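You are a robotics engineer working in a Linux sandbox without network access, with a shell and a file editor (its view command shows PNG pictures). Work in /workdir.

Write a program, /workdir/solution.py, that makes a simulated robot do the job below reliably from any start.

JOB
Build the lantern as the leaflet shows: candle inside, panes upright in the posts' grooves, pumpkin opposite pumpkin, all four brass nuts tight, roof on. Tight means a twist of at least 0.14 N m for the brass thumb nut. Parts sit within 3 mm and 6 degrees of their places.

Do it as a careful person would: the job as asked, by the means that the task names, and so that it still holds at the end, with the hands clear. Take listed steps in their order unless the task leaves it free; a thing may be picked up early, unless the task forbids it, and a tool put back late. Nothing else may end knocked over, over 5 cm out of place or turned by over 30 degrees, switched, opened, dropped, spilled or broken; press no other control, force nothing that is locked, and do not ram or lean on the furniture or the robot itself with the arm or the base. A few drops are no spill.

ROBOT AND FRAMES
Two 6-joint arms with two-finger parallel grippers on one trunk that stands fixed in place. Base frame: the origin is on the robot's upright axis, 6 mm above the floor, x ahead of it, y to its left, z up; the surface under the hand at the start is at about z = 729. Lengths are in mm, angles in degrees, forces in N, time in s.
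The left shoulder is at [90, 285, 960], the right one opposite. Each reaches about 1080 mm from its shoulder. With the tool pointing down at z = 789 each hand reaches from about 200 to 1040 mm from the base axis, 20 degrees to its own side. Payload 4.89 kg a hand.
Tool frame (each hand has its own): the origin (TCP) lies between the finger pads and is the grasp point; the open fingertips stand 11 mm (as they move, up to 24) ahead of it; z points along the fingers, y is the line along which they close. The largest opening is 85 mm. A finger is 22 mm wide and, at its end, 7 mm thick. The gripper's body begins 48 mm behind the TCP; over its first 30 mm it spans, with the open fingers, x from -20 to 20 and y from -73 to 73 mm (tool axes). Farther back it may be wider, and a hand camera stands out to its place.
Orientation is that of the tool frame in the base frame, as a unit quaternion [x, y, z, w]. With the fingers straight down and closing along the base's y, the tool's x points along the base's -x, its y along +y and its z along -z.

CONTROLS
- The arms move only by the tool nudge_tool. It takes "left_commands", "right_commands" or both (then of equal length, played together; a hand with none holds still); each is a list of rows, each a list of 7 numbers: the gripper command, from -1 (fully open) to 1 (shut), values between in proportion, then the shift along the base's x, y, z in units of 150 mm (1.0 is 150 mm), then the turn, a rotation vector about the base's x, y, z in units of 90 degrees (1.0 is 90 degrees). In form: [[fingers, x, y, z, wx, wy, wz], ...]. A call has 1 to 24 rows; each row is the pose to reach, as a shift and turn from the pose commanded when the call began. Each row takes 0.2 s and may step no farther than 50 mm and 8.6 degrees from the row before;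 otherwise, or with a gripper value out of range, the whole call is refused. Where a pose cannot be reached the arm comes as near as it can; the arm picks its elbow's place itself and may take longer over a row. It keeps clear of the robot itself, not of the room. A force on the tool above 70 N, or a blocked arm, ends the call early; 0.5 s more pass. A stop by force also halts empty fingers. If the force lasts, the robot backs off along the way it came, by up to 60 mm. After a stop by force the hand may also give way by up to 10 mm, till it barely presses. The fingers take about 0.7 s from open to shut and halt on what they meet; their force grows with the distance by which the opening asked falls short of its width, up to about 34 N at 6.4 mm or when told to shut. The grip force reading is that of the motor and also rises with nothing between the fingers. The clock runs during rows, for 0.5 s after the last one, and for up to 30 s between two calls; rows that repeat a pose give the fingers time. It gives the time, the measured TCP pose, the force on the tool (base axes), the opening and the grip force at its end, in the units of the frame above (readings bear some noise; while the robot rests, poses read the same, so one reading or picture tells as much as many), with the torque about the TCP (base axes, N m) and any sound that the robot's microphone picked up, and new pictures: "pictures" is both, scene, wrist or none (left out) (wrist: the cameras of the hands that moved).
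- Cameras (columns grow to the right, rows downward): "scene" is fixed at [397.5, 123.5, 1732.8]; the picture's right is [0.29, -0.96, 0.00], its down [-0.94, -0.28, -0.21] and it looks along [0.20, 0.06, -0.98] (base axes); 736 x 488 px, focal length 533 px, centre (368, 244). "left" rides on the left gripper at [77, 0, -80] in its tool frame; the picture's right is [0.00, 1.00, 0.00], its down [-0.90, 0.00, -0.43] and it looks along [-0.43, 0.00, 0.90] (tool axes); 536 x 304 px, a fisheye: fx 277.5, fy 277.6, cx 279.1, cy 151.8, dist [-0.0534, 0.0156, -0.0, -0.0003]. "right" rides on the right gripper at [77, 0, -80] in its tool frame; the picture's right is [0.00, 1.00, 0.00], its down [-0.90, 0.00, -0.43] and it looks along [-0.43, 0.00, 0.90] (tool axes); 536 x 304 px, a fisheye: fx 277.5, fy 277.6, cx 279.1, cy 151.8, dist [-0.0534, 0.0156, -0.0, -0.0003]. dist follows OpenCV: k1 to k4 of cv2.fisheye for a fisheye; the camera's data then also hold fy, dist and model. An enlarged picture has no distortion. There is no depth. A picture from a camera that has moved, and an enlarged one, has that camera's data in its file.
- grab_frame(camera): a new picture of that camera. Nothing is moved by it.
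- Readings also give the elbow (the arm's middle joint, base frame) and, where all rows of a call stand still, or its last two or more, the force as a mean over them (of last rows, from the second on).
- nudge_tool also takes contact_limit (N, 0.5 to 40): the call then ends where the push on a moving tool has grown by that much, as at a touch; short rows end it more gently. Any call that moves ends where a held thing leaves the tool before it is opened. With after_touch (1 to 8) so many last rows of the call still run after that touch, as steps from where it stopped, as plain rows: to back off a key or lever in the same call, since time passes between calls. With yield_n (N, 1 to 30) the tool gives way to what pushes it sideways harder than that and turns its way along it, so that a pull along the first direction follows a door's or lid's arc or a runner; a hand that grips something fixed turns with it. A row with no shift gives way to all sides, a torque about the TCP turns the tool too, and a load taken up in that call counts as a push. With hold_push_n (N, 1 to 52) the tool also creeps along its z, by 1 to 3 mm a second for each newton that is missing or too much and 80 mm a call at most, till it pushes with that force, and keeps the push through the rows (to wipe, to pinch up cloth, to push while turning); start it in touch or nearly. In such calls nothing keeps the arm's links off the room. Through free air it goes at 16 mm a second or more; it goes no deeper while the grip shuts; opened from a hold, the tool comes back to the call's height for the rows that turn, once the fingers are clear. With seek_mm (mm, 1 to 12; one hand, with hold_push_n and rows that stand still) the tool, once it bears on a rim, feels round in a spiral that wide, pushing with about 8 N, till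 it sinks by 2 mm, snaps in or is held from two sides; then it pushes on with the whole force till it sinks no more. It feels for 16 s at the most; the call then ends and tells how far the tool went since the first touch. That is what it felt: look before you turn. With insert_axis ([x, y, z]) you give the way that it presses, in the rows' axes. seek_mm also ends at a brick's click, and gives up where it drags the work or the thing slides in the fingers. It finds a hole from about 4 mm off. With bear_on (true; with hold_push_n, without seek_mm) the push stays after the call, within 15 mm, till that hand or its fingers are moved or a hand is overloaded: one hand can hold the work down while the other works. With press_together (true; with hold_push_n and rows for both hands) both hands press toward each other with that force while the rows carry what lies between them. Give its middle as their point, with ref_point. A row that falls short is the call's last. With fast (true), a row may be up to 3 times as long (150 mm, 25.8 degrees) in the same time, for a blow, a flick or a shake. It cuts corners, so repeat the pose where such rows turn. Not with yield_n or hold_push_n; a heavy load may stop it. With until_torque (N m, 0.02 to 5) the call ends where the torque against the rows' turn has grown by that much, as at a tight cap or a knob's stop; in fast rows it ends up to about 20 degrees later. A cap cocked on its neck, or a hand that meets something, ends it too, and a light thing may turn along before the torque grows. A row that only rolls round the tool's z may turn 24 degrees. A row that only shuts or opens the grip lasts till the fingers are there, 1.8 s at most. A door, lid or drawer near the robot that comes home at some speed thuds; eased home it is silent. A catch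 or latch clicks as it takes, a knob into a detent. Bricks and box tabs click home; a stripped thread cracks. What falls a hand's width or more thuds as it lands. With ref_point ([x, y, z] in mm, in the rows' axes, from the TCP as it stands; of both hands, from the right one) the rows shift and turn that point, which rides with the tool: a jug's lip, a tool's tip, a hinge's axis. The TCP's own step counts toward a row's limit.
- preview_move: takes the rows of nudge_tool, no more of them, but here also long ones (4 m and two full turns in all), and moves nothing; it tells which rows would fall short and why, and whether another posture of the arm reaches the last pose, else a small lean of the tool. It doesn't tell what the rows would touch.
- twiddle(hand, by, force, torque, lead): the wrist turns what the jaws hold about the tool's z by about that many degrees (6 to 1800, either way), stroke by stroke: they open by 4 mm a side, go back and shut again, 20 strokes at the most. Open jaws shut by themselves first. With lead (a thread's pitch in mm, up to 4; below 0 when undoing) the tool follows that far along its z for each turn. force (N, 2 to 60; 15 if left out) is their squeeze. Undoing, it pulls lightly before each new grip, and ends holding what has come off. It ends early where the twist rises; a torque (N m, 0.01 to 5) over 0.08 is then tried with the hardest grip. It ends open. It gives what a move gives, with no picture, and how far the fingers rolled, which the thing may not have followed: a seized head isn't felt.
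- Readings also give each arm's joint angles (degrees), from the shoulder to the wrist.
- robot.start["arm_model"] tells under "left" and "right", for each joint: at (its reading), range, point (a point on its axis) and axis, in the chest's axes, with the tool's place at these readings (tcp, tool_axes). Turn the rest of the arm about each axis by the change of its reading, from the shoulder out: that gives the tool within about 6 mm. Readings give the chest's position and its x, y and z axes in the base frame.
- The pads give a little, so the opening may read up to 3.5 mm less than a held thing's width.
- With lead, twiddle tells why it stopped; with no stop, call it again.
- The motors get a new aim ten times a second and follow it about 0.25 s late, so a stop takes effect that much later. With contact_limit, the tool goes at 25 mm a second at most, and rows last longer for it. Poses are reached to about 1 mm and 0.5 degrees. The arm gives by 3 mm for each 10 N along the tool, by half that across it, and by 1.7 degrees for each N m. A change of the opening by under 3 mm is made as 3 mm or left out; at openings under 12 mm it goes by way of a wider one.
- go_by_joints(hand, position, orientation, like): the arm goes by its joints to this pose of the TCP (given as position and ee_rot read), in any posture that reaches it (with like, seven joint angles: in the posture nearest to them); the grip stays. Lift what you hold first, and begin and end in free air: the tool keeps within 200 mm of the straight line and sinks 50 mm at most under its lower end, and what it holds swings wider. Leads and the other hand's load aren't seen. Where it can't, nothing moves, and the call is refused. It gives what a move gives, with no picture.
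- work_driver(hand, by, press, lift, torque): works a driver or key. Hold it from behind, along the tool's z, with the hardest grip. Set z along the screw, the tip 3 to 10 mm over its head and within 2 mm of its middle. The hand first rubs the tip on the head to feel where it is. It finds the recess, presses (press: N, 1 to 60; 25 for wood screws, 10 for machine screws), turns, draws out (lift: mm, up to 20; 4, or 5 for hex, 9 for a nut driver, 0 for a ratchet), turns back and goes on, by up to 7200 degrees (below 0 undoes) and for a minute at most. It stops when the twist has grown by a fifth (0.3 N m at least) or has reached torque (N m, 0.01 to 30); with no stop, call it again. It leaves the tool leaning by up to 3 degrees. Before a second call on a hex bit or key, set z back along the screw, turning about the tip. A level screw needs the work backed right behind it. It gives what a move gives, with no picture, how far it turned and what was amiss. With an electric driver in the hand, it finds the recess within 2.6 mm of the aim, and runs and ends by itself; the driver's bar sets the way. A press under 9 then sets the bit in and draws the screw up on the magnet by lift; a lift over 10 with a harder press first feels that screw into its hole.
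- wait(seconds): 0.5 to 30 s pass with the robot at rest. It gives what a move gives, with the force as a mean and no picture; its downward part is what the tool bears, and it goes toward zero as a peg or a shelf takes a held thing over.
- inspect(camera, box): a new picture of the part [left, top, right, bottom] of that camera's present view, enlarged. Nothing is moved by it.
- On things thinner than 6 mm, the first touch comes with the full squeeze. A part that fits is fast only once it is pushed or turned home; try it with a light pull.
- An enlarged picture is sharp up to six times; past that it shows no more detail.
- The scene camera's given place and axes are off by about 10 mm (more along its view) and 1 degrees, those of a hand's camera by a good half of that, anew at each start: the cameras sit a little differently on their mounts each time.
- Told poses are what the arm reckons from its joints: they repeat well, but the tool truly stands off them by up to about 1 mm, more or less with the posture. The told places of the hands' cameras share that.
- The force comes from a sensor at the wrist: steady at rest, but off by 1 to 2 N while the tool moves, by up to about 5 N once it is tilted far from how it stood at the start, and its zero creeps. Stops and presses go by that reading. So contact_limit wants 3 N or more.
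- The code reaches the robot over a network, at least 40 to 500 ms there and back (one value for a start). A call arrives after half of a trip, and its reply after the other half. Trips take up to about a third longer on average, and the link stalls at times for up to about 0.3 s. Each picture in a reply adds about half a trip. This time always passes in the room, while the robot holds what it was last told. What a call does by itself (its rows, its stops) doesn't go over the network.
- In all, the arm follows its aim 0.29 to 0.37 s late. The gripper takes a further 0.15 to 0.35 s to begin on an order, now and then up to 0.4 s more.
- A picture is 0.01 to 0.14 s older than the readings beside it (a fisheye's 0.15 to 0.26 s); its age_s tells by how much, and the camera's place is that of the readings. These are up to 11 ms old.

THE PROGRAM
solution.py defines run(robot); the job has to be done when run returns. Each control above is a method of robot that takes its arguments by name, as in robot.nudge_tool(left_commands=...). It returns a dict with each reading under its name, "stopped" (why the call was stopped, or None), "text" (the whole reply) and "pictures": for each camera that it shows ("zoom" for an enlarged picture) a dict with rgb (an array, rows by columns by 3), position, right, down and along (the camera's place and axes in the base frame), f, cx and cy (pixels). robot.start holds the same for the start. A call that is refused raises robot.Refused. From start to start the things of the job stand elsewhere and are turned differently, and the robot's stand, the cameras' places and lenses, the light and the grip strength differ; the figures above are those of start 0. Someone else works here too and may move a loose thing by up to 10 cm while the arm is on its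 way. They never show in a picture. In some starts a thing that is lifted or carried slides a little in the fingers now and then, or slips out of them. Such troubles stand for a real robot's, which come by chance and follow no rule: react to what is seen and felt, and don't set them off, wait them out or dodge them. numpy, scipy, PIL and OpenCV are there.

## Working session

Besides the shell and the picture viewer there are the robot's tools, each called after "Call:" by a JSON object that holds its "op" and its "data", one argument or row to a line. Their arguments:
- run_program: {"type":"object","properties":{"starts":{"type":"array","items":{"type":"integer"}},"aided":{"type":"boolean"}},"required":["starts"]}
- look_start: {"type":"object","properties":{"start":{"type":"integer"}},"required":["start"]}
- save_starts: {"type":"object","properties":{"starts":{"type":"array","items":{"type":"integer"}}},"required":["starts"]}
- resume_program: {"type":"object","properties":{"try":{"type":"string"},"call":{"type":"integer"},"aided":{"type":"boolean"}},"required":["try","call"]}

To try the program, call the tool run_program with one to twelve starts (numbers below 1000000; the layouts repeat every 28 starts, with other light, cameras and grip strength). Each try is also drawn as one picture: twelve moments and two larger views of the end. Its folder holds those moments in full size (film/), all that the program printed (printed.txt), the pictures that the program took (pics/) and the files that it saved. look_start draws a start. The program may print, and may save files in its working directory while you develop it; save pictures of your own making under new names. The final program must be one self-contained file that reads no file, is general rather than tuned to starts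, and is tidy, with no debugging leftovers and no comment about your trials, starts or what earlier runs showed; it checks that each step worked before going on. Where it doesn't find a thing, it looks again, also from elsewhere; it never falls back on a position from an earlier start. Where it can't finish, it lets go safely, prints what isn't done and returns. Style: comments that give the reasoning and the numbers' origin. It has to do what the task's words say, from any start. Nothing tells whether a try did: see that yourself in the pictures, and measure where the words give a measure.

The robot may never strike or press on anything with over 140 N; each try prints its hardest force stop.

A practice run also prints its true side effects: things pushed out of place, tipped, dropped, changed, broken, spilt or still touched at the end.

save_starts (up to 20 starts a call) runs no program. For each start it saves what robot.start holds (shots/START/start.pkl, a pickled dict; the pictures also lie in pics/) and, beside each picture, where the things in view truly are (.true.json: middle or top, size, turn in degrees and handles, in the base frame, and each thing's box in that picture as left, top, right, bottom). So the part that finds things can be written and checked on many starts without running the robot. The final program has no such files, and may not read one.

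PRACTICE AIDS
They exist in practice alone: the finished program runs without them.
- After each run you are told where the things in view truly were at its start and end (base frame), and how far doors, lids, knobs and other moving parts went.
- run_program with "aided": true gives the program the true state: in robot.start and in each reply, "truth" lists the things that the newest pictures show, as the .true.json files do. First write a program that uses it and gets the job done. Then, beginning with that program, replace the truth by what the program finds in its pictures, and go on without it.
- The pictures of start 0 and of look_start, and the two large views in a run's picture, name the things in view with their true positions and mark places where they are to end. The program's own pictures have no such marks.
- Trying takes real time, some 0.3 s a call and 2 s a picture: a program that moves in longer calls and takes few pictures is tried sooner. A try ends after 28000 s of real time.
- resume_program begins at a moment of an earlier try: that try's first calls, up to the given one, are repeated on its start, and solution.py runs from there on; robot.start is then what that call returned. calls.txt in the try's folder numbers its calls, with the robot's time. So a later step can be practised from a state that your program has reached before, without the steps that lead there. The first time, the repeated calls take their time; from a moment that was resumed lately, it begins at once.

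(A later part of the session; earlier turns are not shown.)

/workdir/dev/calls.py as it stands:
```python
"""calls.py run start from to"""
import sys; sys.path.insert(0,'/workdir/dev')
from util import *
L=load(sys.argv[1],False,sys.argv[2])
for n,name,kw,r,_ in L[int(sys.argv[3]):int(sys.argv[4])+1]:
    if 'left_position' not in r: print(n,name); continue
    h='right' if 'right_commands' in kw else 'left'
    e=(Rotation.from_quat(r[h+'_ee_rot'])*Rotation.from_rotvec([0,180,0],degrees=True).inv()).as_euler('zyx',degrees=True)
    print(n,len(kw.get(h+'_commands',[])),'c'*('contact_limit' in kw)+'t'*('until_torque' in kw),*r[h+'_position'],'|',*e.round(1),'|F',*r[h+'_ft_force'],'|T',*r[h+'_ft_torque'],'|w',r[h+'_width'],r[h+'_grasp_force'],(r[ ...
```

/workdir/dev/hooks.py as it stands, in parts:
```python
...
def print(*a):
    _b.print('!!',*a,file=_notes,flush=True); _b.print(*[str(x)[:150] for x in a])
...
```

Call:
{"op": "run_program", "data": {
  "starts": [5,6,7,8,9,10,11,12,14,15,16,17],
  "aided": true
}}

```text
start 5: the program ran to its end; ended at 991 s after 587 calls; force stops 0; side effects: none; picture: runs/020_start5/film.png
truly, at the start (base frame, mm): lantern base middle [659.0, 117.0, 799.0], turned -2.0 degrees; grooved post middle [461.0, 225.0, 782.0], turned -115.0 degrees; grooved post middle [505.0, 314.0, 782.0], turned 28.0 degrees; grooved post middle [553.0, 383.0, 782.0], turned -61.0 degrees; grooved post middle [716.0, 398.0, 782.0], turned 135.0 degrees; pumpkin pane middle [616.0, 283.0, 786.0], turned -93.0 degrees; leaf pane middle [572.0, 285.0, 786.0], turned -93.0 degrees; pumpkin pane middle [660.0, 281.0, 786.0], turned -93.0 degrees; leaf pane middle [704.0, 279.0, 786.0], turned -93.0 degrees; battery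 candle middle [623.0, -62.0, 768.0], turned -24.0 degrees; lantern frame middle [494.0, -112.0, 742.0], turned -179.0 degrees; lantern roof middle [736.0, 2.0, 758.0], turned 86.0 degrees; brass thumb nut middle [586.0, 1.0, 747.0], turned -86.0 degrees; brass thumb nut middle [459.0, 91.0, 747.0], turned 35.0 degrees; brass thumb nut middle [667.0, -250.0, 747.0], turned 5.0 degrees; brass thumb nut middle [524.0, -205.0, 747.0], turned 0.0 degrees
truly, at the end (base frame, mm): lantern base middle [660.0, 117.0, 799.0], turned -3.0 degrees; grooved post middle [702.0, 155.0, 797.0], turned 176.0 degrees; grooved post middle [618.0, 79.0, 797.0], turned -4.0 degrees; grooved post middle [622.0, 159.0, 797.0], turned -93.0 degrees; grooved post middle [698.0, 75.0, 797.0], turned 87.0 degrees; pumpkin pane middle [663.0, 157.0, 798.0], turned 177.0 degrees; leaf pane middle [620.0, 119.0, 798.0], turned -93.0 degrees; pumpkin pane middle [657.0, 77.0, 798.0], turned 177.0 degrees; lantern frame middle [660.0, 117.0, 847.0], turned 177.0 degrees; lantern roof middle [661.0, 117.0, 866.0], turned 87.0 degrees; brass thumb nut middle [618.0, 79.0, 866.0], turned -130.0 degrees; brass thumb nut middle [702.0, 155.0, 866.0], turned -40.0 degrees; brass thumb nut middle [698.0, 75.0, 861.0], turned 13.0 degrees; brass thumb nut middle [622.0, 159.0, 866.0], turned -85.0 degrees; tail feather middle [540.0, -516.0, 790.0], turned -92.0 degrees; tail feather middle [542.0, -472.0, 790.0], turned -92.0 degrees
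nut: the nut is not as it was seen

start 6: the program ran to its end; ended at 1757 s after 1188 calls; force stops 2, the hardest at 155 N; side effects: none; picture: runs/020_start6/film.png
truly, at the start (base frame, mm): lantern base middle [478.0, -160.0, 804.0], turned -166.0 degrees; grooved post middle [661.0, 271.0, 786.0], turned -62.0 degrees; grooved post middle [628.0, 438.0, 786.0], turned -20.0 degrees; grooved post middle [710.0, 304.0, 786.0], turned -110.0 degrees; grooved post middle [582.0, 434.0, 786.0], turned 157.0 degrees; pumpkin pane middle [573.0, 148.0, 790.0], turned -62.0 degrees; leaf pane middle [534.0, 127.0, 790.0], turned -62.0 degrees; pumpkin pane middle [611.0, 169.0, 790.0], turned -62.0 degrees; leaf pane middle [650.0, 190.0, 790.0], turned -62.0 degrees; battery candle middle [597.0, -202.0, 772.0], turned -130.0 degrees; lantern frame middle [448.0, -323.0, 746.0], turned 179.0 degrees; lantern roof middle [685.0, -164.0, 762.0], turned -34.0 degrees; brass thumb nut middle [874.0, -182.0, 751.0], turned 104.0 degrees; brass thumb nut middle [757.0, -251.0, 751.0], turned 111.0 degrees; brass thumb nut middle [722.0, -13.0, 751.0], turned 32.0 degrees; brass thumb nut middle [593.0, -56.0, 751.0], turned -149.0 degrees
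truly, at the end (base frame, mm): lantern base middle [478.0, -160.0, 804.0], turned -164.0 degrees; grooved post middle [429.0, -132.0, 801.0], turned -74.0 degrees; grooved post middle [451.0, -209.0, 801.0], turned 16.0 degrees; grooved post middle [506.0, -110.0, 801.0], turned -163.0 degrees; grooved post middle [528.0, -187.0, 801.0], turned 106.0 degrees; pumpkin pane middle [489.0, -198.0, 802.0], turned 17.0 degrees; leaf pane middle [517.0, -148.0, 802.0], turned -74.0 degrees; pumpkin pane middle [468.0, -121.0, 802.0], turned 16.0 degrees; leaf pane middle [441.0, -171.0, 802.0], turned -74.0 degrees; battery candle middle [479.0, -160.0, 789.0], turned -130.0 degrees; lantern frame middle [479.0, -160.0, 851.0], turned -164.0 degrees; lantern roof middle [685.0, -164.0, 762.0], turned -34.0 degrees; brass thumb nut middle [874.0, -182.0, 751.0], turned 104.0 degrees; brass thumb nut middle [528.0, -187.0, 870.0], turned 24.0 degrees; brass thumb nut middle [429.0, -132.0, 865.0], turned 34.0 degrees; brass thumb nut middle [451.0, -209.0, 870.0], turned -156.0 degrees
post: the post does not go in
nut: the right hand did not arrive: stopped in row 8 (right hand): the force on the tool passed its limit at 126 N (the readings are from after the st
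nut: the right hand did not arrive: stopped in row 9 (right hand): the force on the tool passed its limit at 155 N (the readings are from after the st
GAVE UP the right hand did not arrive: stopped in row 9 (right hand): the force on the tool passed its limit at 155 N (the readings are from after the stop);

start 7: the program ran to its end; ended at 585 s after 384 calls; force stops 0; side effects: none; picture: runs/020_start7/film.png
truly, at the start (base frame, mm): lantern base middle [697.0, 231.0, 800.0], turned 127.0 degrees; grooved post middle [585.0, 447.0, 783.0], turned -110.0 degrees; grooved post middle [597.0, 528.0, 783.0], turned 31.0 degrees; grooved post middle [573.0, 396.0, 783.0], turned -109.0 degrees; grooved post middle [775.0, 546.0, 783.0], turned -176.0 degrees; pumpkin pane middle [690.0, 412.0, 787.0], turned -78.0 degrees; leaf pane middle [647.0, 403.0, 787.0], turned -78.0 degrees; pumpkin pane middle [733.0, 421.0, 787.0], turned -78.0 degrees; leaf pane middle [776.0, 430.0, 787.0], turned -78.0 degrees; battery candle middle [533.0, 207.0, 769.0], turned -125.0 degrees; lantern frame middle [637.0, 55.0, 743.0], turned -82.0 degrees; lantern roof middle [515.0, -96.0, 759.0], turned 123.0 degrees; brass thumb nut middle [417.0, 42.0, 748.0], turned -73.0 degrees; brass thumb nut middle [734.0, 100.0, 748.0], turned 112.0 degrees; brass thumb nut middle [743.0, 15.0, 748.0], turned 120.0 degrees; brass thumb nut middle [506.0, 12.0, 748.0], turned 174.0 degrees
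truly, at the end (base frame, mm): lantern base middle [696.0, 229.0, 800.0], turned 127.0 degrees; grooved post middle [525.0, 387.0, 748.0], turned -32.0 degrees; grooved post middle [688.0, 173.0, 798.0], turned 38.0 degrees; grooved post middle [569.0, 331.0, 748.0], turned -22.0 degrees; grooved post middle [703.0, 285.0, 798.0], turned -143.0 degrees; pumpkin pane middle [690.0, 412.0, 787.0], turned -78.0 degrees; leaf pane middle [647.0, 403.0, 787.0], turned -78.0 degrees; pumpkin pane middle [733.0, 421.0, 787.0], turned -78.0 degrees; leaf pane middle [776.0, 430.0, 787.0], turned -78.0 degrees; battery candle middle [695.0, 228.0, 786.0], turned -87.0 degrees; lantern frame middle [637.0, 55.0, 743.0], turned -82.0 degrees; lantern roof middle [515.0, -96.0, 759.0], turned 123.0 degrees; brass thumb nut middle [417.0, 42.0, 748.0], turned -73.0 degrees; brass thumb nut middle [734.0, 100.0, 748.0], turned 112.0 degrees; brass thumb nut middle [743.0, 15.0, 748.0], turned 120.0 degrees; brass thumb nut middle [506.0, 12.0, 748.0], turned 174.0 degrees
post: the post does not go in
post: the left hand did not arrive: stopped in row 6 (left hand): the held thing left the tool; the commanded pose is now the measured one
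GAVE UP the left hand did not arrive: stopped in row 6 (left hand): the held thing left the tool; the commanded pose is now the measured one

start 8: the program ran to its end; ended at 1242 s after 789 calls; force stops 0; side effects: none; picture: runs/020_start8/film.png
truly, at the start (base frame, mm): lantern base middle [704.0, 94.0, 789.0], turned 168.0 degrees; grooved post middle [559.0, 379.0, 772.0], turned -99.0 degrees; grooved post middle [525.0, 431.0, 772.0], turned -10.0 degrees; grooved post middle [653.0, 382.0, 772.0], turned -93.0 degrees; grooved post middle [712.0, 296.0, 772.0], turned 154.0 degrees; pumpkin pane middle [527.0, 261.0, 776.0], turned -78.0 degrees; leaf pane middle [484.0, 252.0, 776.0], turned -78.0 degrees; pumpkin pane middle [570.0, 270.0, 776.0], turned -78.0 degrees; leaf pane middle [613.0, 279.0, 776.0], turned -78.0 degrees; battery candle middle [717.0, -170.0, 757.0], turned -40.0 degrees; lantern frame middle [422.0, -52.0, 732.0], turned -38.0 degrees; lantern roof middle [608.0, -83.0, 747.0], turned 39.0 degrees; brass thumb nut middle [638.0, -1.0, 736.0], turned -52.0 degrees; brass thumb nut middle [745.0, -102.0, 736.0], turned -132.0 degrees; brass thumb nut middle [671.0, -229.0, 736.0], turned 55.0 degrees; brass thumb nut middle [519.0, -241.0, 736.0], turned 151.0 degrees
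truly, at the end (base frame, mm): lantern base middle [703.0, 95.0, 789.0], turned 169.0 degrees; grooved post middle [671.0, 142.0, 786.0], turned -101.0 degrees; grooved post middle [655.0, 63.0, 786.0], turned -11.0 degrees; grooved post middle [734.0, 48.0, 786.0], turned 78.0 degrees; grooved post middle [749.0, 126.0, 786.0], turned 169.0 degrees; pumpkin pane middle [742.0, 87.0, 787.0], turned 79.0 degrees; leaf pane middle [710.0, 134.0, 787.0], turned -11.0 degrees; pumpkin pane middle [663.0, 102.0, 787.0], turned 79.0 degrees; leaf pane middle [695.0, 55.0, 787.0], turned -11.0 degrees; battery candle middle [702.0, 94.0, 775.0], turned -45.0 degrees; lantern frame middle [702.0, 94.0, 836.0], turned -11.0 degrees; lantern roof middle [608.0, -83.0, 747.0], turned 39.0 degrees; brass thumb nut middle [638.0, -1.0, 736.0], turned -52.0 degrees; brass thumb nut middle [745.0, -102.0, 736.0], turned -132.0 degrees; brass thumb nut middle [612.0, -358.0, 737.0], turned -65.0 degrees; brass thumb nut middle [519.0, -241.0, 736.0], turned 151.0 degrees
post: the post does not go in
nut: the right hand did not arrive: stopped in row 1 (right hand): the held thing left the tool; the commanded pose is now the measured one
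ODD brass thumb nut [612.0, -358.0, 737.0] 128

start 9: the program ran to its end; ended at 646 s after 487 calls; force stops 0; side effects: none; picture: runs/020_start9/film.png
truly, at the start (base frame, mm): lantern base middle [602.0, 155.0, 804.0], turned 94.0 degrees; grooved post middle [515.0, 404.0, 787.0], turned -105.0 degrees; grooved post middle [519.0, 467.0, 787.0], turned -12.0 degrees; grooved post middle [741.0, 408.0, 787.0], turned -103.0 degrees; grooved post middle [640.0, 415.0, 787.0], turned 138.0 degrees; pumpkin pane middle [599.0, 297.0, 791.0], turned -71.0 degrees; leaf pane middle [557.0, 283.0, 791.0], turned -71.0 degrees; pumpkin pane middle [640.0, 312.0, 791.0], turned -71.0 degrees; leaf pane middle [682.0, 326.0, 791.0], turned -71.0 degrees; battery candle middle [631.0, -164.0, 772.0], turned 154.0 degrees; lantern frame middle [512.0, -78.0, 747.0], turned -81.0 degrees; lantern roof middle [717.0, 58.0, 762.0], turned -2.0 degrees; brass thumb nut middle [461.0, 177.0, 751.0], turned 141.0 degrees; brass thumb nut middle [519.0, 67.0, 751.0], turned -108.0 degrees; brass thumb nut middle [672.0, -23.0, 751.0], turned 32.0 degrees; brass thumb nut middle [614.0, 53.0, 751.0], turned -82.0 degrees
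truly, at the end (base frame, mm): lantern base middle [602.0, 155.0, 804.0], turned 95.0 degrees; grooved post middle [510.0, 341.0, 752.0], turned -12.0 degrees; grooved post middle [566.0, 111.0, 801.0], turned 5.0 degrees; grooved post middle [559.0, 191.0, 801.0], turned -85.0 degrees; grooved post middle [639.0, 199.0, 801.0], turned -175.0 degrees; pumpkin pane middle [599.0, 297.0, 791.0], turned -71.0 degrees; leaf pane middle [557.0, 283.0, 791.0], turned -71.0 degrees; pumpkin pane middle [640.0, 312.0, 791.0], turned -71.0 degrees; leaf pane middle [682.0, 326.0, 791.0], turned -71.0 degrees; battery candle middle [602.0, 155.0, 790.0], turned 158.0 degrees; lantern frame middle [512.0, -78.0, 747.0], turned -81.0 degrees; lantern roof middle [717.0, 58.0, 762.0], turned -2.0 degrees; brass thumb nut middle [461.0, 177.0, 751.0], turned 141.0 degrees; brass thumb nut middle [519.0, 67.0, 751.0], turned -108.0 degrees; brass thumb nut middle [672.0, -23.0, 751.0], turned 32.0 degrees; brass thumb nut middle [614.0, 53.0, 751.0], turned -82.0 degrees
post: the post does not go in
post: the left hand did not arrive: stopped in row 6 (left hand): the held thing left the tool; the commanded pose is now the measured one
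GAVE UP the left hand did not arrive: stopped in row 6 (left hand): the held thing left the tool; the commanded pose is now the measured one

start 10: the program ran to its end; ended at 1219 s after 691 calls; force stops 0; side effects: none; picture: runs/020_start10/film.png
truly, at the start (base frame, mm): lantern base middle [666.0, 223.0, 806.0], turned -86.0 degrees; grooved post middle [551.0, 451.0, 788.0], turned -72.0 degrees; grooved post middle [607.0, 539.0, 788.0], turned 26.0 degrees; grooved post middle [818.0, 494.0, 788.0], turned -101.0 degrees; grooved post middle [589.0, 590.0, 788.0], turned -169.0 degrees; pumpkin pane middle [566.0, 357.0, 792.0], turned -90.0 degrees; leaf pane middle [522.0, 357.0, 792.0], turned -90.0 degrees; pumpkin pane middle [610.0, 357.0, 792.0], turned -90.0 degrees; leaf pane middle [654.0, 356.0, 792.0], turned -90.0 degrees; battery candle middle [729.0, -23.0, 774.0], turned -19.0 degrees; lantern frame middle [491.0, 39.0, 748.0], turned -119.0 degrees; lantern roof middle [491.0, 206.0, 764.0], turned -121.0 degrees; brass thumb nut middle [664.0, 104.0, 753.0], turned -49.0 degrees; brass thumb nut middle [673.0, -31.0, 753.0], turned -127.0 degrees; brass thumb nut middle [803.0, -100.0, 753.0], turned 16.0 degrees; brass thumb nut middle [759.0, 100.0, 753.0], turned -69.0 degrees
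truly, at the end (base frame, mm): lantern base middle [664.0, 223.0, 806.0], turned -86.0 degrees; grooved post middle [621.0, 260.0, 803.0], turned -85.0 degrees; grooved post middle [626.0, 180.0, 803.0], turned 3.0 degrees; grooved post middle [701.0, 266.0, 803.0], turned -176.0 degrees; grooved post middle [706.0, 186.0, 803.0], turned 92.0 degrees; pumpkin pane middle [661.0, 263.0, 804.0], turned -176.0 degrees; leaf pane middle [624.0, 220.0, 804.0], turned 94.0 degrees; pumpkin pane middle [666.0, 183.0, 804.0], turned -176.0 degrees; leaf pane middle [704.0, 226.0, 804.0], turned 94.0 degrees; battery candle middle [663.0, 223.0, 791.0], turned -14.0 degrees; lantern frame middle [664.0, 223.0, 853.0], turned -86.0 degrees; lantern roof middle [664.0, 223.0, 872.0], turned -86.0 degrees; brass thumb nut middle [626.0, 180.0, 872.0], turned -169.0 degrees; brass thumb nut middle [706.0, 186.0, 872.0], turned -168.0 degrees; brass thumb nut middle [701.0, 266.0, 872.0], turned -34.0 degrees; brass thumb nut middle [621.0, 260.0, 867.0], turned -70.0 degrees

start 11: the program ran to its end; ended at 1370 s after 865 calls; force stops 0; side effects: none; picture: runs/020_start11/film.png
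truly, at the start (base frame, mm): lantern base middle [536.0, 116.0, 791.0], turned -154.0 degrees; grooved post middle [559.0, 418.0, 774.0], turned -68.0 degrees; grooved post middle [612.0, 425.0, 774.0], turned -27.0 degrees; grooved post middle [755.0, 366.0, 774.0], turned -86.0 degrees; grooved post middle [748.0, 430.0, 774.0], turned -147.0 degrees; pumpkin pane middle [606.0, 314.0, 778.0], turned -86.0 degrees; leaf pane middle [562.0, 311.0, 778.0], turned -86.0 degrees; pumpkin pane middle [650.0, 317.0, 778.0], turned -86.0 degrees; leaf pane middle [694.0, 319.0, 778.0], turned -86.0 degrees; battery candle middle [750.0, -56.0, 760.0], turned 109.0 degrees; lantern frame middle [578.0, -56.0, 734.0], turned -89.0 degrees; lantern roof middle [682.0, 205.0, 750.0], turned 70.0 degrees; brass thumb nut middle [746.0, -3.0, 739.0], turned 0.0 degrees; brass thumb nut middle [576.0, -142.0, 739.0], turned -158.0 degrees; brass thumb nut middle [422.0, -14.0, 739.0], turned -166.0 degrees; brass thumb nut middle [686.0, -107.0, 739.0], turned 19.0 degrees
truly, at the end (base frame, mm): lantern base middle [536.0, 120.0, 791.0], turned -151.0 degrees; grooved post middle [552.0, 174.0, 789.0], turned -152.0 degrees; grooved post middle [520.0, 66.0, 789.0], turned 28.0 degrees; grooved post middle [591.0, 103.0, 789.0], turned 118.0 degrees; grooved post middle [482.0, 136.0, 789.0], turned -62.0 degrees; pumpkin pane middle [556.0, 85.0, 790.0], turned 28.0 degrees; leaf pane middle [571.0, 139.0, 790.0], turned -62.0 degrees; pumpkin pane middle [517.0, 155.0, 790.0], turned 28.0 degrees; leaf pane middle [501.0, 101.0, 790.0], turned -62.0 degrees; battery candle middle [536.0, 120.0, 777.0], turned 174.0 degrees; lantern frame middle [537.0, 119.0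, 839.0], turned -61.0 degrees; lantern roof middle [537.0, 119.0, 858.0], turned 29.0 degrees; brass thumb nut middle [482.0, 136.0, 853.0], turned -47.0 degrees; brass thumb nut middle [552.0, 174.0, 858.0], turned 126.0 degrees; brass thumb nut middle [521.0, 65.0, 858.0], turned 127.0 degrees; brass thumb nut middle [591.0, 104.0, 858.0], turned -55.0 degrees
post: the post does not go in

start 12: the program ran to its end; ended at 643 s after 454 calls; force stops 0; side effects: none; picture: runs/020_start12/film.png
truly, at the start (base frame, mm): lantern base middle [655.0, 220.0, 791.0], turned 10.0 degrees; grooved post middle [531.0, 368.0, 774.0], turned -113.0 degrees; grooved post middle [508.0, 447.0, 774.0], turned -27.0 degrees; grooved post middle [577.0, 467.0, 774.0], turned -106.0 degrees; grooved post middle [823.0, 476.0, 774.0], turned 168.0 degrees; pumpkin pane middle [630.0, 367.0, 778.0], turned -80.0 degrees; leaf pane middle [587.0, 359.0, 778.0], turned -80.0 degrees; pumpkin pane middle [674.0, 375.0, 778.0], turned -80.0 degrees; leaf pane middle [717.0, 383.0, 778.0], turned -80.0 degrees; battery candle middle [400.0, 16.0, 760.0], turned -48.0 degrees; lantern frame middle [677.0, 13.0, 734.0], turned -64.0 degrees; lantern roof middle [859.0, -73.0, 750.0], turned -96.0 degrees; brass thumb nut middle [508.0, 247.0, 739.0], turned -120.0 degrees; brass thumb nut middle [793.0, -69.0, 739.0], turned 177.0 degrees; brass thumb nut middle [385.0, 73.0, 739.0], turned -25.0 degrees; brass thumb nut middle [498.0, -11.0, 739.0], turned 27.0 degrees
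truly, at the end (base frame, mm): lantern base middle [654.0, 224.0, 791.0], turned 12.0 degrees; grooved post middle [686.0, 271.0, 789.0], turned -168.0 degrees; grooved post middle [624.0, 177.0, 789.0], turned 12.0 degrees; grooved post middle [607.0, 255.0, 789.0], turned -78.0 degrees; grooved post middle [823.0, 476.0, 774.0], turned 168.0 degrees; pumpkin pane middle [630.0, 367.0, 778.0], turned -80.0 degrees; leaf pane middle [587.0, 359.0, 778.0], turned -80.0 degrees; pumpkin pane middle [674.0, 375.0, 778.0], turned -80.0 degrees; leaf pane middle [717.0, 383.0, 778.0], turned -80.0 degrees; battery candle middle [655.0, 224.0, 777.0], turned -39.0 degrees; lantern frame middle [677.0, 13.0, 734.0], turned -64.0 degrees; lantern roof middle [859.0, -73.0, 750.0], turned -96.0 degrees; brass thumb nut middle [508.0, 247.0, 739.0], turned -120.0 degrees; brass thumb nut middle [793.0, -69.0, 739.0], turned 177.0 degrees; brass thumb nut middle [385.0, 73.0, 739.0], turned -25.0 degrees; brass thumb nut middle [498.0, -11.0, 739.0], turned 27.0 degrees
candle: the candle is not as it was seen
post: the post does not go in
post: the fingers touched something on their way to the post
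GAVE UP the fingers touched something on their way to the post

start 14: the program ran to its end; ended at 841 s after 653 calls; force stops 0; side effects: none; picture: runs/020_start14/film.png
truly, at the start (base frame, mm): lantern base middle [528.0, 209.0, 795.0], turned -99.0 degrees; grooved post middle [501.0, 325.0, 777.0], turned -63.0 degrees; grooved post middle [509.0, 535.0, 777.0], turned -6.0 degrees; grooved post middle [654.0, 496.0, 777.0], turned -65.0 degrees; grooved post middle [590.0, 489.0, 777.0], turned -178.0 degrees; pumpkin pane middle [602.0, 365.0, 781.0], turned -67.0 degrees; leaf pane middle [561.0, 347.0, 781.0], turned -67.0 degrees; pumpkin pane middle [642.0, 382.0, 781.0], turned -67.0 degrees; leaf pane middle [683.0, 399.0, 781.0], turned -67.0 degrees; battery candle middle [755.0, 64.0, 763.0], turned 49.0 degrees; lantern frame middle [529.0, 7.0, 737.0], turned -35.0 degrees; lantern roof middle [671.0, 42.0, 753.0], turned 65.0 degrees; brass thumb nut middle [774.0, 214.0, 742.0], turned -70.0 degrees; brass thumb nut middle [661.0, 128.0, 742.0], turned -40.0 degrees; brass thumb nut middle [812.0, -30.0, 742.0], turned 134.0 degrees; brass thumb nut middle [727.0, -98.0, 742.0], turned -153.0 degrees
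truly, at the end (base frame, mm): lantern base middle [523.0, 214.0, 795.0], turned -99.0 degrees; grooved post middle [501.0, 325.0, 777.0], turned -63.0 degrees; grooved post middle [478.0, 182.0, 792.0], turned -10.0 degrees; grooved post middle [652.0, 495.0, 777.0], turned -63.0 degrees; grooved post middle [570.0, 247.0, 792.0], turned 171.0 degrees; pumpkin pane middle [602.0, 365.0, 781.0], turned -67.0 degrees; leaf pane middle [561.0, 347.0, 781.0], turned -67.0 degrees; pumpkin pane middle [642.0, 382.0, 781.0], turned -67.0 degrees; leaf pane middle [683.0, 399.0, 781.0], turned -67.0 degrees; battery candle middle [524.0, 214.0, 780.0], turned 40.0 degrees; lantern frame middle [529.0, 7.0, 737.0], turned -35.0 degrees; lantern roof middle [671.0, 42.0, 753.0], turned 65.0 degrees; brass thumb nut middle [774.0, 214.0, 742.0], turned -70.0 degrees; brass thumb nut middle [661.0, 128.0, 742.0], turned -40.0 degrees; brass thumb nut middle [812.0, -30.0, 742.0], turned 134.0 degrees; brass thumb nut middle [727.0, -98.0, 742.0], turned -153.0 degrees
post: the post does not go in
post: the post does not go in
GAVE UP the post does not go in

start 15: the program ran to its end; ended at 976 s after 643 calls; force stops 0; side effects: none; picture: runs/020_start15/film.png
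truly, at the start (base frame, mm): lantern base middle [537.0, 141.0, 797.0], turned -117.0 degrees; grooved post middle [548.0, 441.0, 780.0], turned -89.0 degrees; grooved post middle [582.0, 520.0, 780.0], turned -6.0 degrees; grooved post middle [668.0, 460.0, 780.0], turned -101.0 degrees; grooved post middle [825.0, 491.0, 780.0], turned 172.0 degrees; pumpkin pane middle [649.0, 322.0, 784.0], turned -102.0 degrees; leaf pane middle [606.0, 332.0, 784.0], turned -102.0 degrees; pumpkin pane middle [692.0, 313.0, 784.0], turned -102.0 degrees; leaf pane middle [735.0, 303.0, 784.0], turned -102.0 degrees; battery candle middle [542.0, -173.0, 765.0], turned 11.0 degrees; lantern frame middle [460.0, -18.0, 740.0], turned -106.0 degrees; lantern roof middle [690.0, -34.0, 755.0], turned 111.0 degrees; brass thumb nut middle [692.0, 108.0, 744.0], turned 31.0 degrees; brass thumb nut middle [660.0, -106.0, 744.0], turned 46.0 degrees; brass thumb nut middle [603.0, -15.0, 744.0], turned -34.0 degrees; brass thumb nut middle [645.0, 136.0, 744.0], turned 113.0 degrees
truly, at the end (base frame, mm): lantern base middle [538.0, 142.0, 797.0], turned -118.0 degrees; grooved post middle [592.0, 159.0, 794.0], turned 154.0 degrees; grooved post middle [484.0, 126.0, 794.0], turned -28.0 degrees; grooved post middle [522.0, 196.0, 794.0], turned -118.0 degrees; grooved post middle [555.0, 88.0, 794.0], turned 62.0 degrees; pumpkin pane middle [574.0, 124.0, 795.0], turned -118.0 degrees; leaf pane middle [520.0, 107.0, 795.0], turned 152.0 degrees; pumpkin pane middle [503.0, 160.0, 795.0], turned -118.0 degrees; leaf pane middle [557.0, 177.0, 795.0], turned 152.0 degrees; battery candle middle [539.0, 143.0, 783.0], turned -16.0 degrees; lantern frame middle [539.0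, 143.0, 844.0], turned -118.0 degrees; lantern roof middle [539.0, 142.0, 864.0], turned 152.0 degrees; brass thumb nut middle [592.0, 159.0, 859.0], turned -13.0 degrees; brass thumb nut middle [484.0, 126.0, 864.0], turned -21.0 degrees; brass thumb nut middle [521.0, 197.0, 864.0], turned -65.0 degrees; brass thumb nut middle [555.0, 88.0, 864.0], turned 115.0 degrees
post: the post has turned in the fingers

start 16: the program ran to its end; ended at 1107 s after 562 calls; force stops 0; side effects: none; picture: runs/020_start16/film.png
truly, at the start (base frame, mm): lantern base middle [474.0, 266.0, 806.0], turned 138.0 degrees; grooved post middle [483.0, 434.0, 789.0], turned -78.0 degrees; grooved post middle [486.0, 492.0, 789.0], turned -4.0 degrees; grooved post middle [687.0, 480.0, 789.0], turned -70.0 degrees; grooved post middle [575.0, 609.0, 789.0], turned 171.0 degrees; pumpkin pane middle [627.0, 404.0, 793.0], turned -86.0 degrees; leaf pane middle [584.0, 401.0, 793.0], turned -86.0 degrees; pumpkin pane middle [671.0, 407.0, 793.0], turned -86.0 degrees; leaf pane middle [715.0, 409.0, 793.0], turned -86.0 degrees; battery candle middle [501.0, 97.0, 774.0], turned 82.0 degrees; lantern frame middle [654.0, 263.0, 749.0], turned 97.0 degrees; lantern roof middle [614.0, 40.0, 764.0], turned -6.0 degrees; brass thumb nut middle [642.0, 130.0, 753.0], turned -104.0 degrees; brass thumb nut middle [453.0, 5.0, 753.0], turned 147.0 degrees; brass thumb nut middle [745.0, -117.0, 753.0], turned 27.0 degrees; brass thumb nut middle [704.0, 48.0, 753.0], turned -138.0 degrees
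truly, at the end (base frame, mm): lantern base middle [475.0, 265.0, 806.0], turned 137.0 degrees; grooved post middle [472.0, 322.0, 803.0], turned -133.0 degrees; grooved post middle [418.0, 263.0, 803.0], turned -43.0 degrees; grooved post middle [477.0, 209.0, 803.0], turned 48.0 degrees; grooved post middle [531.0, 268.0, 803.0], turned 138.0 degrees; pumpkin pane middle [504.0, 238.0, 804.0], turned 48.0 degrees; leaf pane middle [448.0, 236.0, 804.0], turned -42.0 degrees; pumpkin pane middle [445.0, 292.0, 804.0], turned 48.0 degrees; leaf pane middle [501.0, 295.0, 804.0], turned -42.0 degrees; lantern frame middle [475.0, 265.0, 853.0], turned 47.0 degrees; lantern roof middle [475.0, 265.0, 873.0], turned -42.0 degrees; brass thumb nut middle [531.0, 268.0, 873.0], turned -170.0 degrees; brass thumb nut middle [418.0, 263.0, 868.0], turned 149.0 degrees; brass thumb nut middle [472.0, 322.0, 873.0], turned -35.0 degrees; brass thumb nut middle [477.0, 209.0, 873.0], turned 145.0 degrees
nut: the nut is not as it was seen

start 17: the program ran to its end; ended at 1438 s after 895 calls; force stops 0; side effects: none; picture: runs/020_start17/film.png
truly, at the start (base frame, mm): lantern base middle [560.0, 151.0, 789.0], turned -148.0 degrees; grooved post middle [540.0, 448.0, 772.0], turned -74.0 degrees; grooved post middle [501.0, 526.0, 772.0], turned 45.0 degrees; grooved post middle [582.0, 462.0, 772.0], turned -101.0 degrees; grooved post middle [640.0, 464.0, 772.0], turned 177.0 degrees; pumpkin pane middle [553.0, 297.0, 776.0], turned -90.0 degrees; leaf pane middle [509.0, 297.0, 776.0], turned -90.0 degrees; pumpkin pane middle [597.0, 298.0, 776.0], turned -90.0 degrees; leaf pane middle [641.0, 298.0, 776.0], turned -90.0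 degrees; battery candle middle [716.0, 294.0, 757.0], turned 167.0 degrees; lantern frame middle [431.0, -85.0, 732.0], turned 32.0 degrees; lantern roof middle [801.0, -95.0, 747.0], turned -48.0 degrees; brass thumb nut middle [722.0, 120.0, 736.0], turned -112.0 degrees; brass thumb nut middle [709.0, -146.0, 736.0], turned -41.0 degrees; brass thumb nut middle [656.0, -68.0, 736.0], turned 0.0 degrees; brass thumb nut middle [593.0, 15.0, 736.0], turned -123.0 degrees
truly, at the end (base frame, mm): lantern base middle [557.0, 149.0, 789.0], turned -148.0 degrees; grooved post middle [612.0, 137.0, 786.0], turned 121.0 degrees; grooved post middle [544.0, 95.0, 786.0], turned 32.0 degrees; grooved post middle [502.0, 162.0, 786.0], turned -58.0 degrees; grooved post middle [570.0, 204.0, 786.0], turned -149.0 degrees; pumpkin pane middle [577.0, 116.0, 787.0], turned 32.0 degrees; leaf pane middle [523.0, 129.0, 787.0], turned -58.0 degrees; pumpkin pane middle [535.0, 183.0, 787.0], turned 32.0 degrees; leaf pane middle [591.0, 171.0, 787.0], turned -58.0 degrees; battery candle middle [556.0, 149.0, 775.0], turned -159.0 degrees; lantern frame middle [556.0, 150.0, 836.0], turned 32.0 degrees; lantern roof middle [575.0, -115.0, 747.0], turned -48.0 degrees; brass thumb nut middle [502.0, 162.0, 855.0], turned -141.0 degrees; brass thumb nut middle [612.0, 137.0, 851.0], turned -44.0 degrees; brass thumb nut middle [544.0, 94.0, 855.0], turned -95.0 degrees; brass thumb nut middle [570.0, 205.0, 855.0], turned 175.0 degrees
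roof: the lantern's base is not to be seen
roof: the lantern's base is not to be seen
GAVE UP the lantern's base is not to be seen
```

```bash
cd /workdir
python3 dev/digest.py 20 | grep "post?\|==" | python3 -c "
import sys,re,itertools
for l in sys.stdin:
    l=re.sub(r'post\?\S+|sits\S+|ag\S+|!!post: the','',l); w=l.split()
    print(' '.join(k+(f'x{n}' if (n:=len(list(g)))>1 else '') for k,g in itertools.groupby([re.sub(r'^v[234]$','r',re.sub(r'^v9[567]$','k',x)) for x in w]))[:170],end='\n' if 0 else ' ; ' if '==' not in l else ': ')
" | sed 's/==/\n/g'
```

```text
 020_start10: 73 L rx9 L rx11 L v0 ; 204 L rx9 L rx11 L v-0 ; 338 L v1 ; 360 L v-0 ; 
 020_start11: 72 L v1 ; 95 L r v5 s(.57 1.04) v5 s(.58 1.03) v5x3 s(.63 1.36) v5 s(.63 1.39) v5 s(.61 1.42) v5 L v5 s(.58 1.10) v5x8 s(.60 1.23) v5x2 L0.55 r v5x8 s(.63 1.18) v5x6 post does not  ; 309 SLID(q0.57 1.75 -1.53) v110 k rx10 L kx3 rx11 L rx9 v1 ; 522 L v0 ; 546 L v0 ; 
 020_start12: 109 L v-0 ; 133 L v-0 ; 156 L k rx11 L rx11 L kx10 rx8 post does not go in L v-0 ; 400 L kx5 v-1 ; 445 fingers touched something on their way to the post !!GAVE UP the fingers touched something on their way to the post ; 
 020_start14: 73 L v0 ; 95 L r v0 ; 120 SLID(q0.76 -0.54 3.66) rx9 L kx11 L kx6 rx12 post does not go in L v-0 ; 355 L kx3 rx9 L kx2 s(.64 1.39) r s(.68 1.35) v5 s(.70 1.33) v5 s(.69 1.35) v5 s(.63 1.36) v5 s(.68 1.31) v5 s(.69 1.28) v5 s(.67 1.34) v5 s(.64 1.32) v5 s(.68 1.28) v5 s ; 
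 020_start15: 73 L k r v0 ; 104 SLID(q0.39 -0.23 -1.42) post has turned in the fingers SLID(q0.47 -2.05 -1.8) s(.50 2.60) r s(.50 2.55) r ; 133 L rx3 s(.73 1.33) r s(.71 1.30) r s(.72 1.30) r s(.72 1.30) r s(.67 1.26) r s(.66 1.26) r L v1 ; 202 SLID(q0.34 -0.1 11.32) s(.52 8.95) v-1 ; 226 L kx2 rx4 s(.49 0.06) rx6 L kx3 v0 ; 
 020_start16: 73 L kx3 v-1 ; 112 L v0 ; 133 L rx9 L v-0 ; 208 L rx4 v0 ; 
 020_start17: 73 L rx9 L rx5 v0 ; 174 L kx2 rx10 L v-0 ; 270 SLID(q0.81 -1.38 3.64) rx4 s(.69 2.43) rx5 L v-0 ; 370 L v-0 ; 
 020_start5: 74 L v-0 ; 97 L r v-0 ; 122 L v-0 ; 143 L rx9 L v0 ; 
 020_start6: 71 L rx9 L rx11 L v0 ; 209 L rx9 L rx11 L rx5 s(.49 -0.16) rx10 post does not go in L v-0 ; 414 L rx9 L rx10 v0 ; 548 L rx9 L rx10 v0 ; 677 L rx9 L kx4 rx9 v0 ; 
 020_start7: 75 L rx9 L v1 ; 151 L rx9 L rx11 SLID(q0.79 -3.35 3.32) s(.73 1.21) rx15 post does not go in L v-1 ; 346 L v-0 ; 369 left hand did not arrive: stopped in row 6 (left hand): the !!GAVE UP the left hand did not arrive: stopped in row 6 (left hand): th ; 
 020_start8: 113 L kx4 rx8 L rx11 L v-0 ; 269 L v-0 ; 292 L s(.64 1.69) v5 s(.62 1.69) v5 s(.62 1.60) v5x2 s(.63 1.68) v5 s(.64 1.67) v5 s(.61 1.59) v5 s(.66 1.57) v5 s(.67 1.65) v5 L s(.53 1.02) v98 s(.54 1.02) v98x3 v5x2 s ; 553 L v0 ; 577 L kx3 rx2 v0 ; 
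 020_start9: 75 L kx2 r v1 ; 119 L v110 k rx6 v0 ; 179 L v-0 ; 203 L k rx11 L kx2 rx12 L s(.67 1.23) v98 s(.68 1.23) v98 s(.67 1.26) v99 s(.69 1.27) v98 s(.63 1.28) v5 s(.67 1.21) v5x2 s(.66 1.02) v5 s(.66 1.29) v5 s(.63 1.10) v5x3 s ; 474 left hand did not arrive: stopped in row 6 (left hand): the !!GAVE UP the left hand did not arrive: stopped in row 6 (left hand): th ; 
```

```bash
cd /workdir && cat > tmp/e.py <<'EOF'
import sys,glob,re
for s in (6,10,7):
    post=False; first=False; out=[]
    for l in open(f'runs/020_start{s}/notes.txt'):
        if '?' in l: post='post?' in l
        if not post: continue
        w=l.replace('[',' ').replace(']',' ').split()
        if w[1]=='load': first=True; ld=w[15]
        if w[1]=='lowered' and float(w[6])<10 and (first or float(w[6])<2): print(s,w[0],'rot',ld,'bes',*w[4:6],'h',w[6],'tilt',*w[7:],'OK' if float(w[6])<2 else ''); first=False
        if w[1]=='sits': print('   sits',*w[4:10])
EOF
python3 tmp/e.py | head -42; python3 dev/calls.py 20 6 87 100
```

```text
6 87 rot 0.03 bes 0.80 -0.09 h 2.93 tilt 0.19 -0.16 0.06 
6 142 rot 0.01 bes 0.69 0.47 h 3.13 tilt 0.19 -0.07 -0.02 
6 204 rot -0.05 bes 0.46 0.06 h 0.22 tilt 0.17 -0.22 -0.14 OK
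   sits -0.03 -0.30 -0.02 -0.29 -0.22 -0.21
6 225 rot -0.68 bes 0.06 0.22 h 2.85 tilt -0.05 -0.18 0.09 
6 276 rot -0.65 bes -0.12 0.23 h 2.95 tilt -0.13 -0.06 0.08 
6 333 rot -0.58 bes 0.09 -0.23 h 3.05 tilt 0.02 -0.05 0.11 
6 412 rot 0.05 bes 0.25 0.24 h -0.10 tilt 0.21 0.09 0.19 OK
6 435 rot -0.54 bes 0.06 -0.05 h 2.85 tilt 0.00 0.04 -0.06 
6 492 rot -0.54 bes 0.27 0.15 h 3.04 tilt 0.02 0.14 0.10 
6 543 rot -0.54 bes -0.61 0.23 h 0.16 tilt -0.73 -0.58 0.10 OK
   sits 0.08 -0.74 0.08 -0.10 0.05 -0.01
6 569 rot -0.87 bes -0.37 -0.19 h 2.93 tilt -0.18 0.14 -0.03 
6 623 rot 0.06 bes 0.07 -0.09 h 2.72 tilt 0.00 0.12 -0.24 
6 672 rot 0.06 bes 0.58 -0.07 h 0.04 tilt -0.81 -0.82 -0.12 OK
   sits 0.84 -0.67 -0.36 -0.18 -0.25 1.24
6 697 rot -0.24 bes -0.35 0.42 h 2.82 tilt 0.14 0.01 -0.12 
6 776 rot -0.09 bes 0.16 -0.84 h 2.72 tilt 0.02 -0.10 0.00 
6 823 rot -0.09 bes 0.25 0.15 h 0.03 tilt -0.88 -0.78 0.00 OK
   sits -0.22 -1.18 -0.21 -0.13 0.07 -0.47
10 90 rot 0.54 bes 0.45 0.17 h 3.03 tilt 0.02 0.20 -0.10 
10 142 rot 0.26 bes -0.09 0.26 h 2.83 tilt 0.14 -0.00 -0.07 
10 199 rot 0.00 bes 0.30 -0.31 h 0.03 tilt 0.15 0.19 0.14 OK
   sits -0.20 1.09 -0.29 0.28 0.07 0.56
10 223 rot -0.71 bes -0.09 -0.01 h 2.63 tilt 0.25 -0.09 -0.07 
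10 278 rot -0.62 bes -0.12 0.31 h 2.83 tilt -0.08 -0.01 -0.20 
10 333 rot -0.64 bes 0.42 -0.16 h -0.07 tilt -0.00 0.07 0.20 OK
   sits -1.04 -0.82 -0.06 -0.05 0.19 0.04
10 355 rot -0.82 bes 0.21 0.01 h 0.66 tilt 0.10 0.07 -0.14 OK
   sits -0.03 -0.03 -0.19 0.03 -0.01 -0.49
10 378 rot -0.82 bes 0.13 0.67 h -0.00 tilt 0.20 0.01 0.20 OK
   sits 0.94 -0.15 -0.49 -0.16 -0.22 0.16
7 95 rot -0.63 bes 0.45 -0.07 h 3.98 tilt 0.24 0.11 0.21 
7 146 rot -0.61 bes 0.34 0.37 h 1.18 tilt -0.06 0.09 0.10 OK
   sits -0.09 -0.34 -0.41 -0.05 -0.02 -0.04
7 168 rot -0.67 bes 0.17 0.01 h 3.19 tilt -0.11 0.16 0.13 
7 214 rot -1.05 bes 0.46 0.01 h 3.09 tilt 0.21 0.13 0.01 
7 270 rot 0.32 bes -0.25 0.54 h 2.44 tilt -0.19 0.24 0.02 
7 344 rot -0.94 bes -0.45 -0.01 h -0.65 tilt -0.06 -0.13 -0.05 OK
7 364 rot -0.78 bes 0.36 0.04 h -0.14 tilt -0.07 -0.07 0.04 OK
   sits 0.50 -0.97 -0.31 -0.18 -0.01 0.47
87 inspect
88 1  430.2 -131.3 844.8 | 13.7 -0.1 0.0 |F -0.3 0.1 -0.4 |T -0.01 -0.03 0.04 |w 20.0 39.0 
89 2  430.4 -131.7 843.5 | 13.7 0.8 0.6 |F 0.2 -0.5 -0.4 |T -0.05 0.01 0.03 |w 20.0 38.8 
90 3  430.4 -131.7 843.4 | 13.7 0.8 0.7 |F 0.0 0.2 -0.5 |T -0.04 0.0 0.03 |w 20.0 39.6 
91 3  430.1 -131.7 843.0 | 13.7 0.8 0.7 |F 0.2 0.1 -0.5 |T -0.01 0.04 0.02 |w 20.0 38.7 
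92 10 c 430.0 -131.8 841.1 | 13.7 0.8 0.7 |F 0.0 0.9 0.0 |T -0.1 0.02 0.04 |w 20.0 38.7 row 6 : the force on the tool changed by
93 inspect
94 1  430.0 -131.7 845.0 | 13.7 0.8 0.7 |F 0.0 -0.2 -0.9 |T 0.03 0.0 0.01 |w 20.0 39.0 
95 2  429.2 -132.1 843.7 | 13.7 -0.7 1.2 |F 0.6 1.3 0.0 |T -0.1 0.01 0.02 |w 20.0 38.3 
96 10 c 429.1 -132.3 841.0 | 13.7 -0.7 1.2 |F 0.1 0.4 0.9 |T -0.07 0.0 0.03 |w 20.0 38.6 row 6 : the force on the tool changed by
97 inspect
98 1  429.2 -132.2 844.9 | 13.7 -0.7 1.2 |F 0.0 0.4 -0.5 |T -0.02 -0.01 0.01 |w 20.0 39.0 
99 2  428.9 -130.9 843.5 | 13.7 -0.8 -0.5 |F -0.1 0.2 -0.6 |T -0.04 -0.02 0.01 |w 20.0 38.4 
100 3  428.9 -130.9 843.3 | 13.7 -0.8 -0.5 |F 0.1 0.0 -0.5 |T 0.02 0.02 0.02 |w 20.0 38.7 
```

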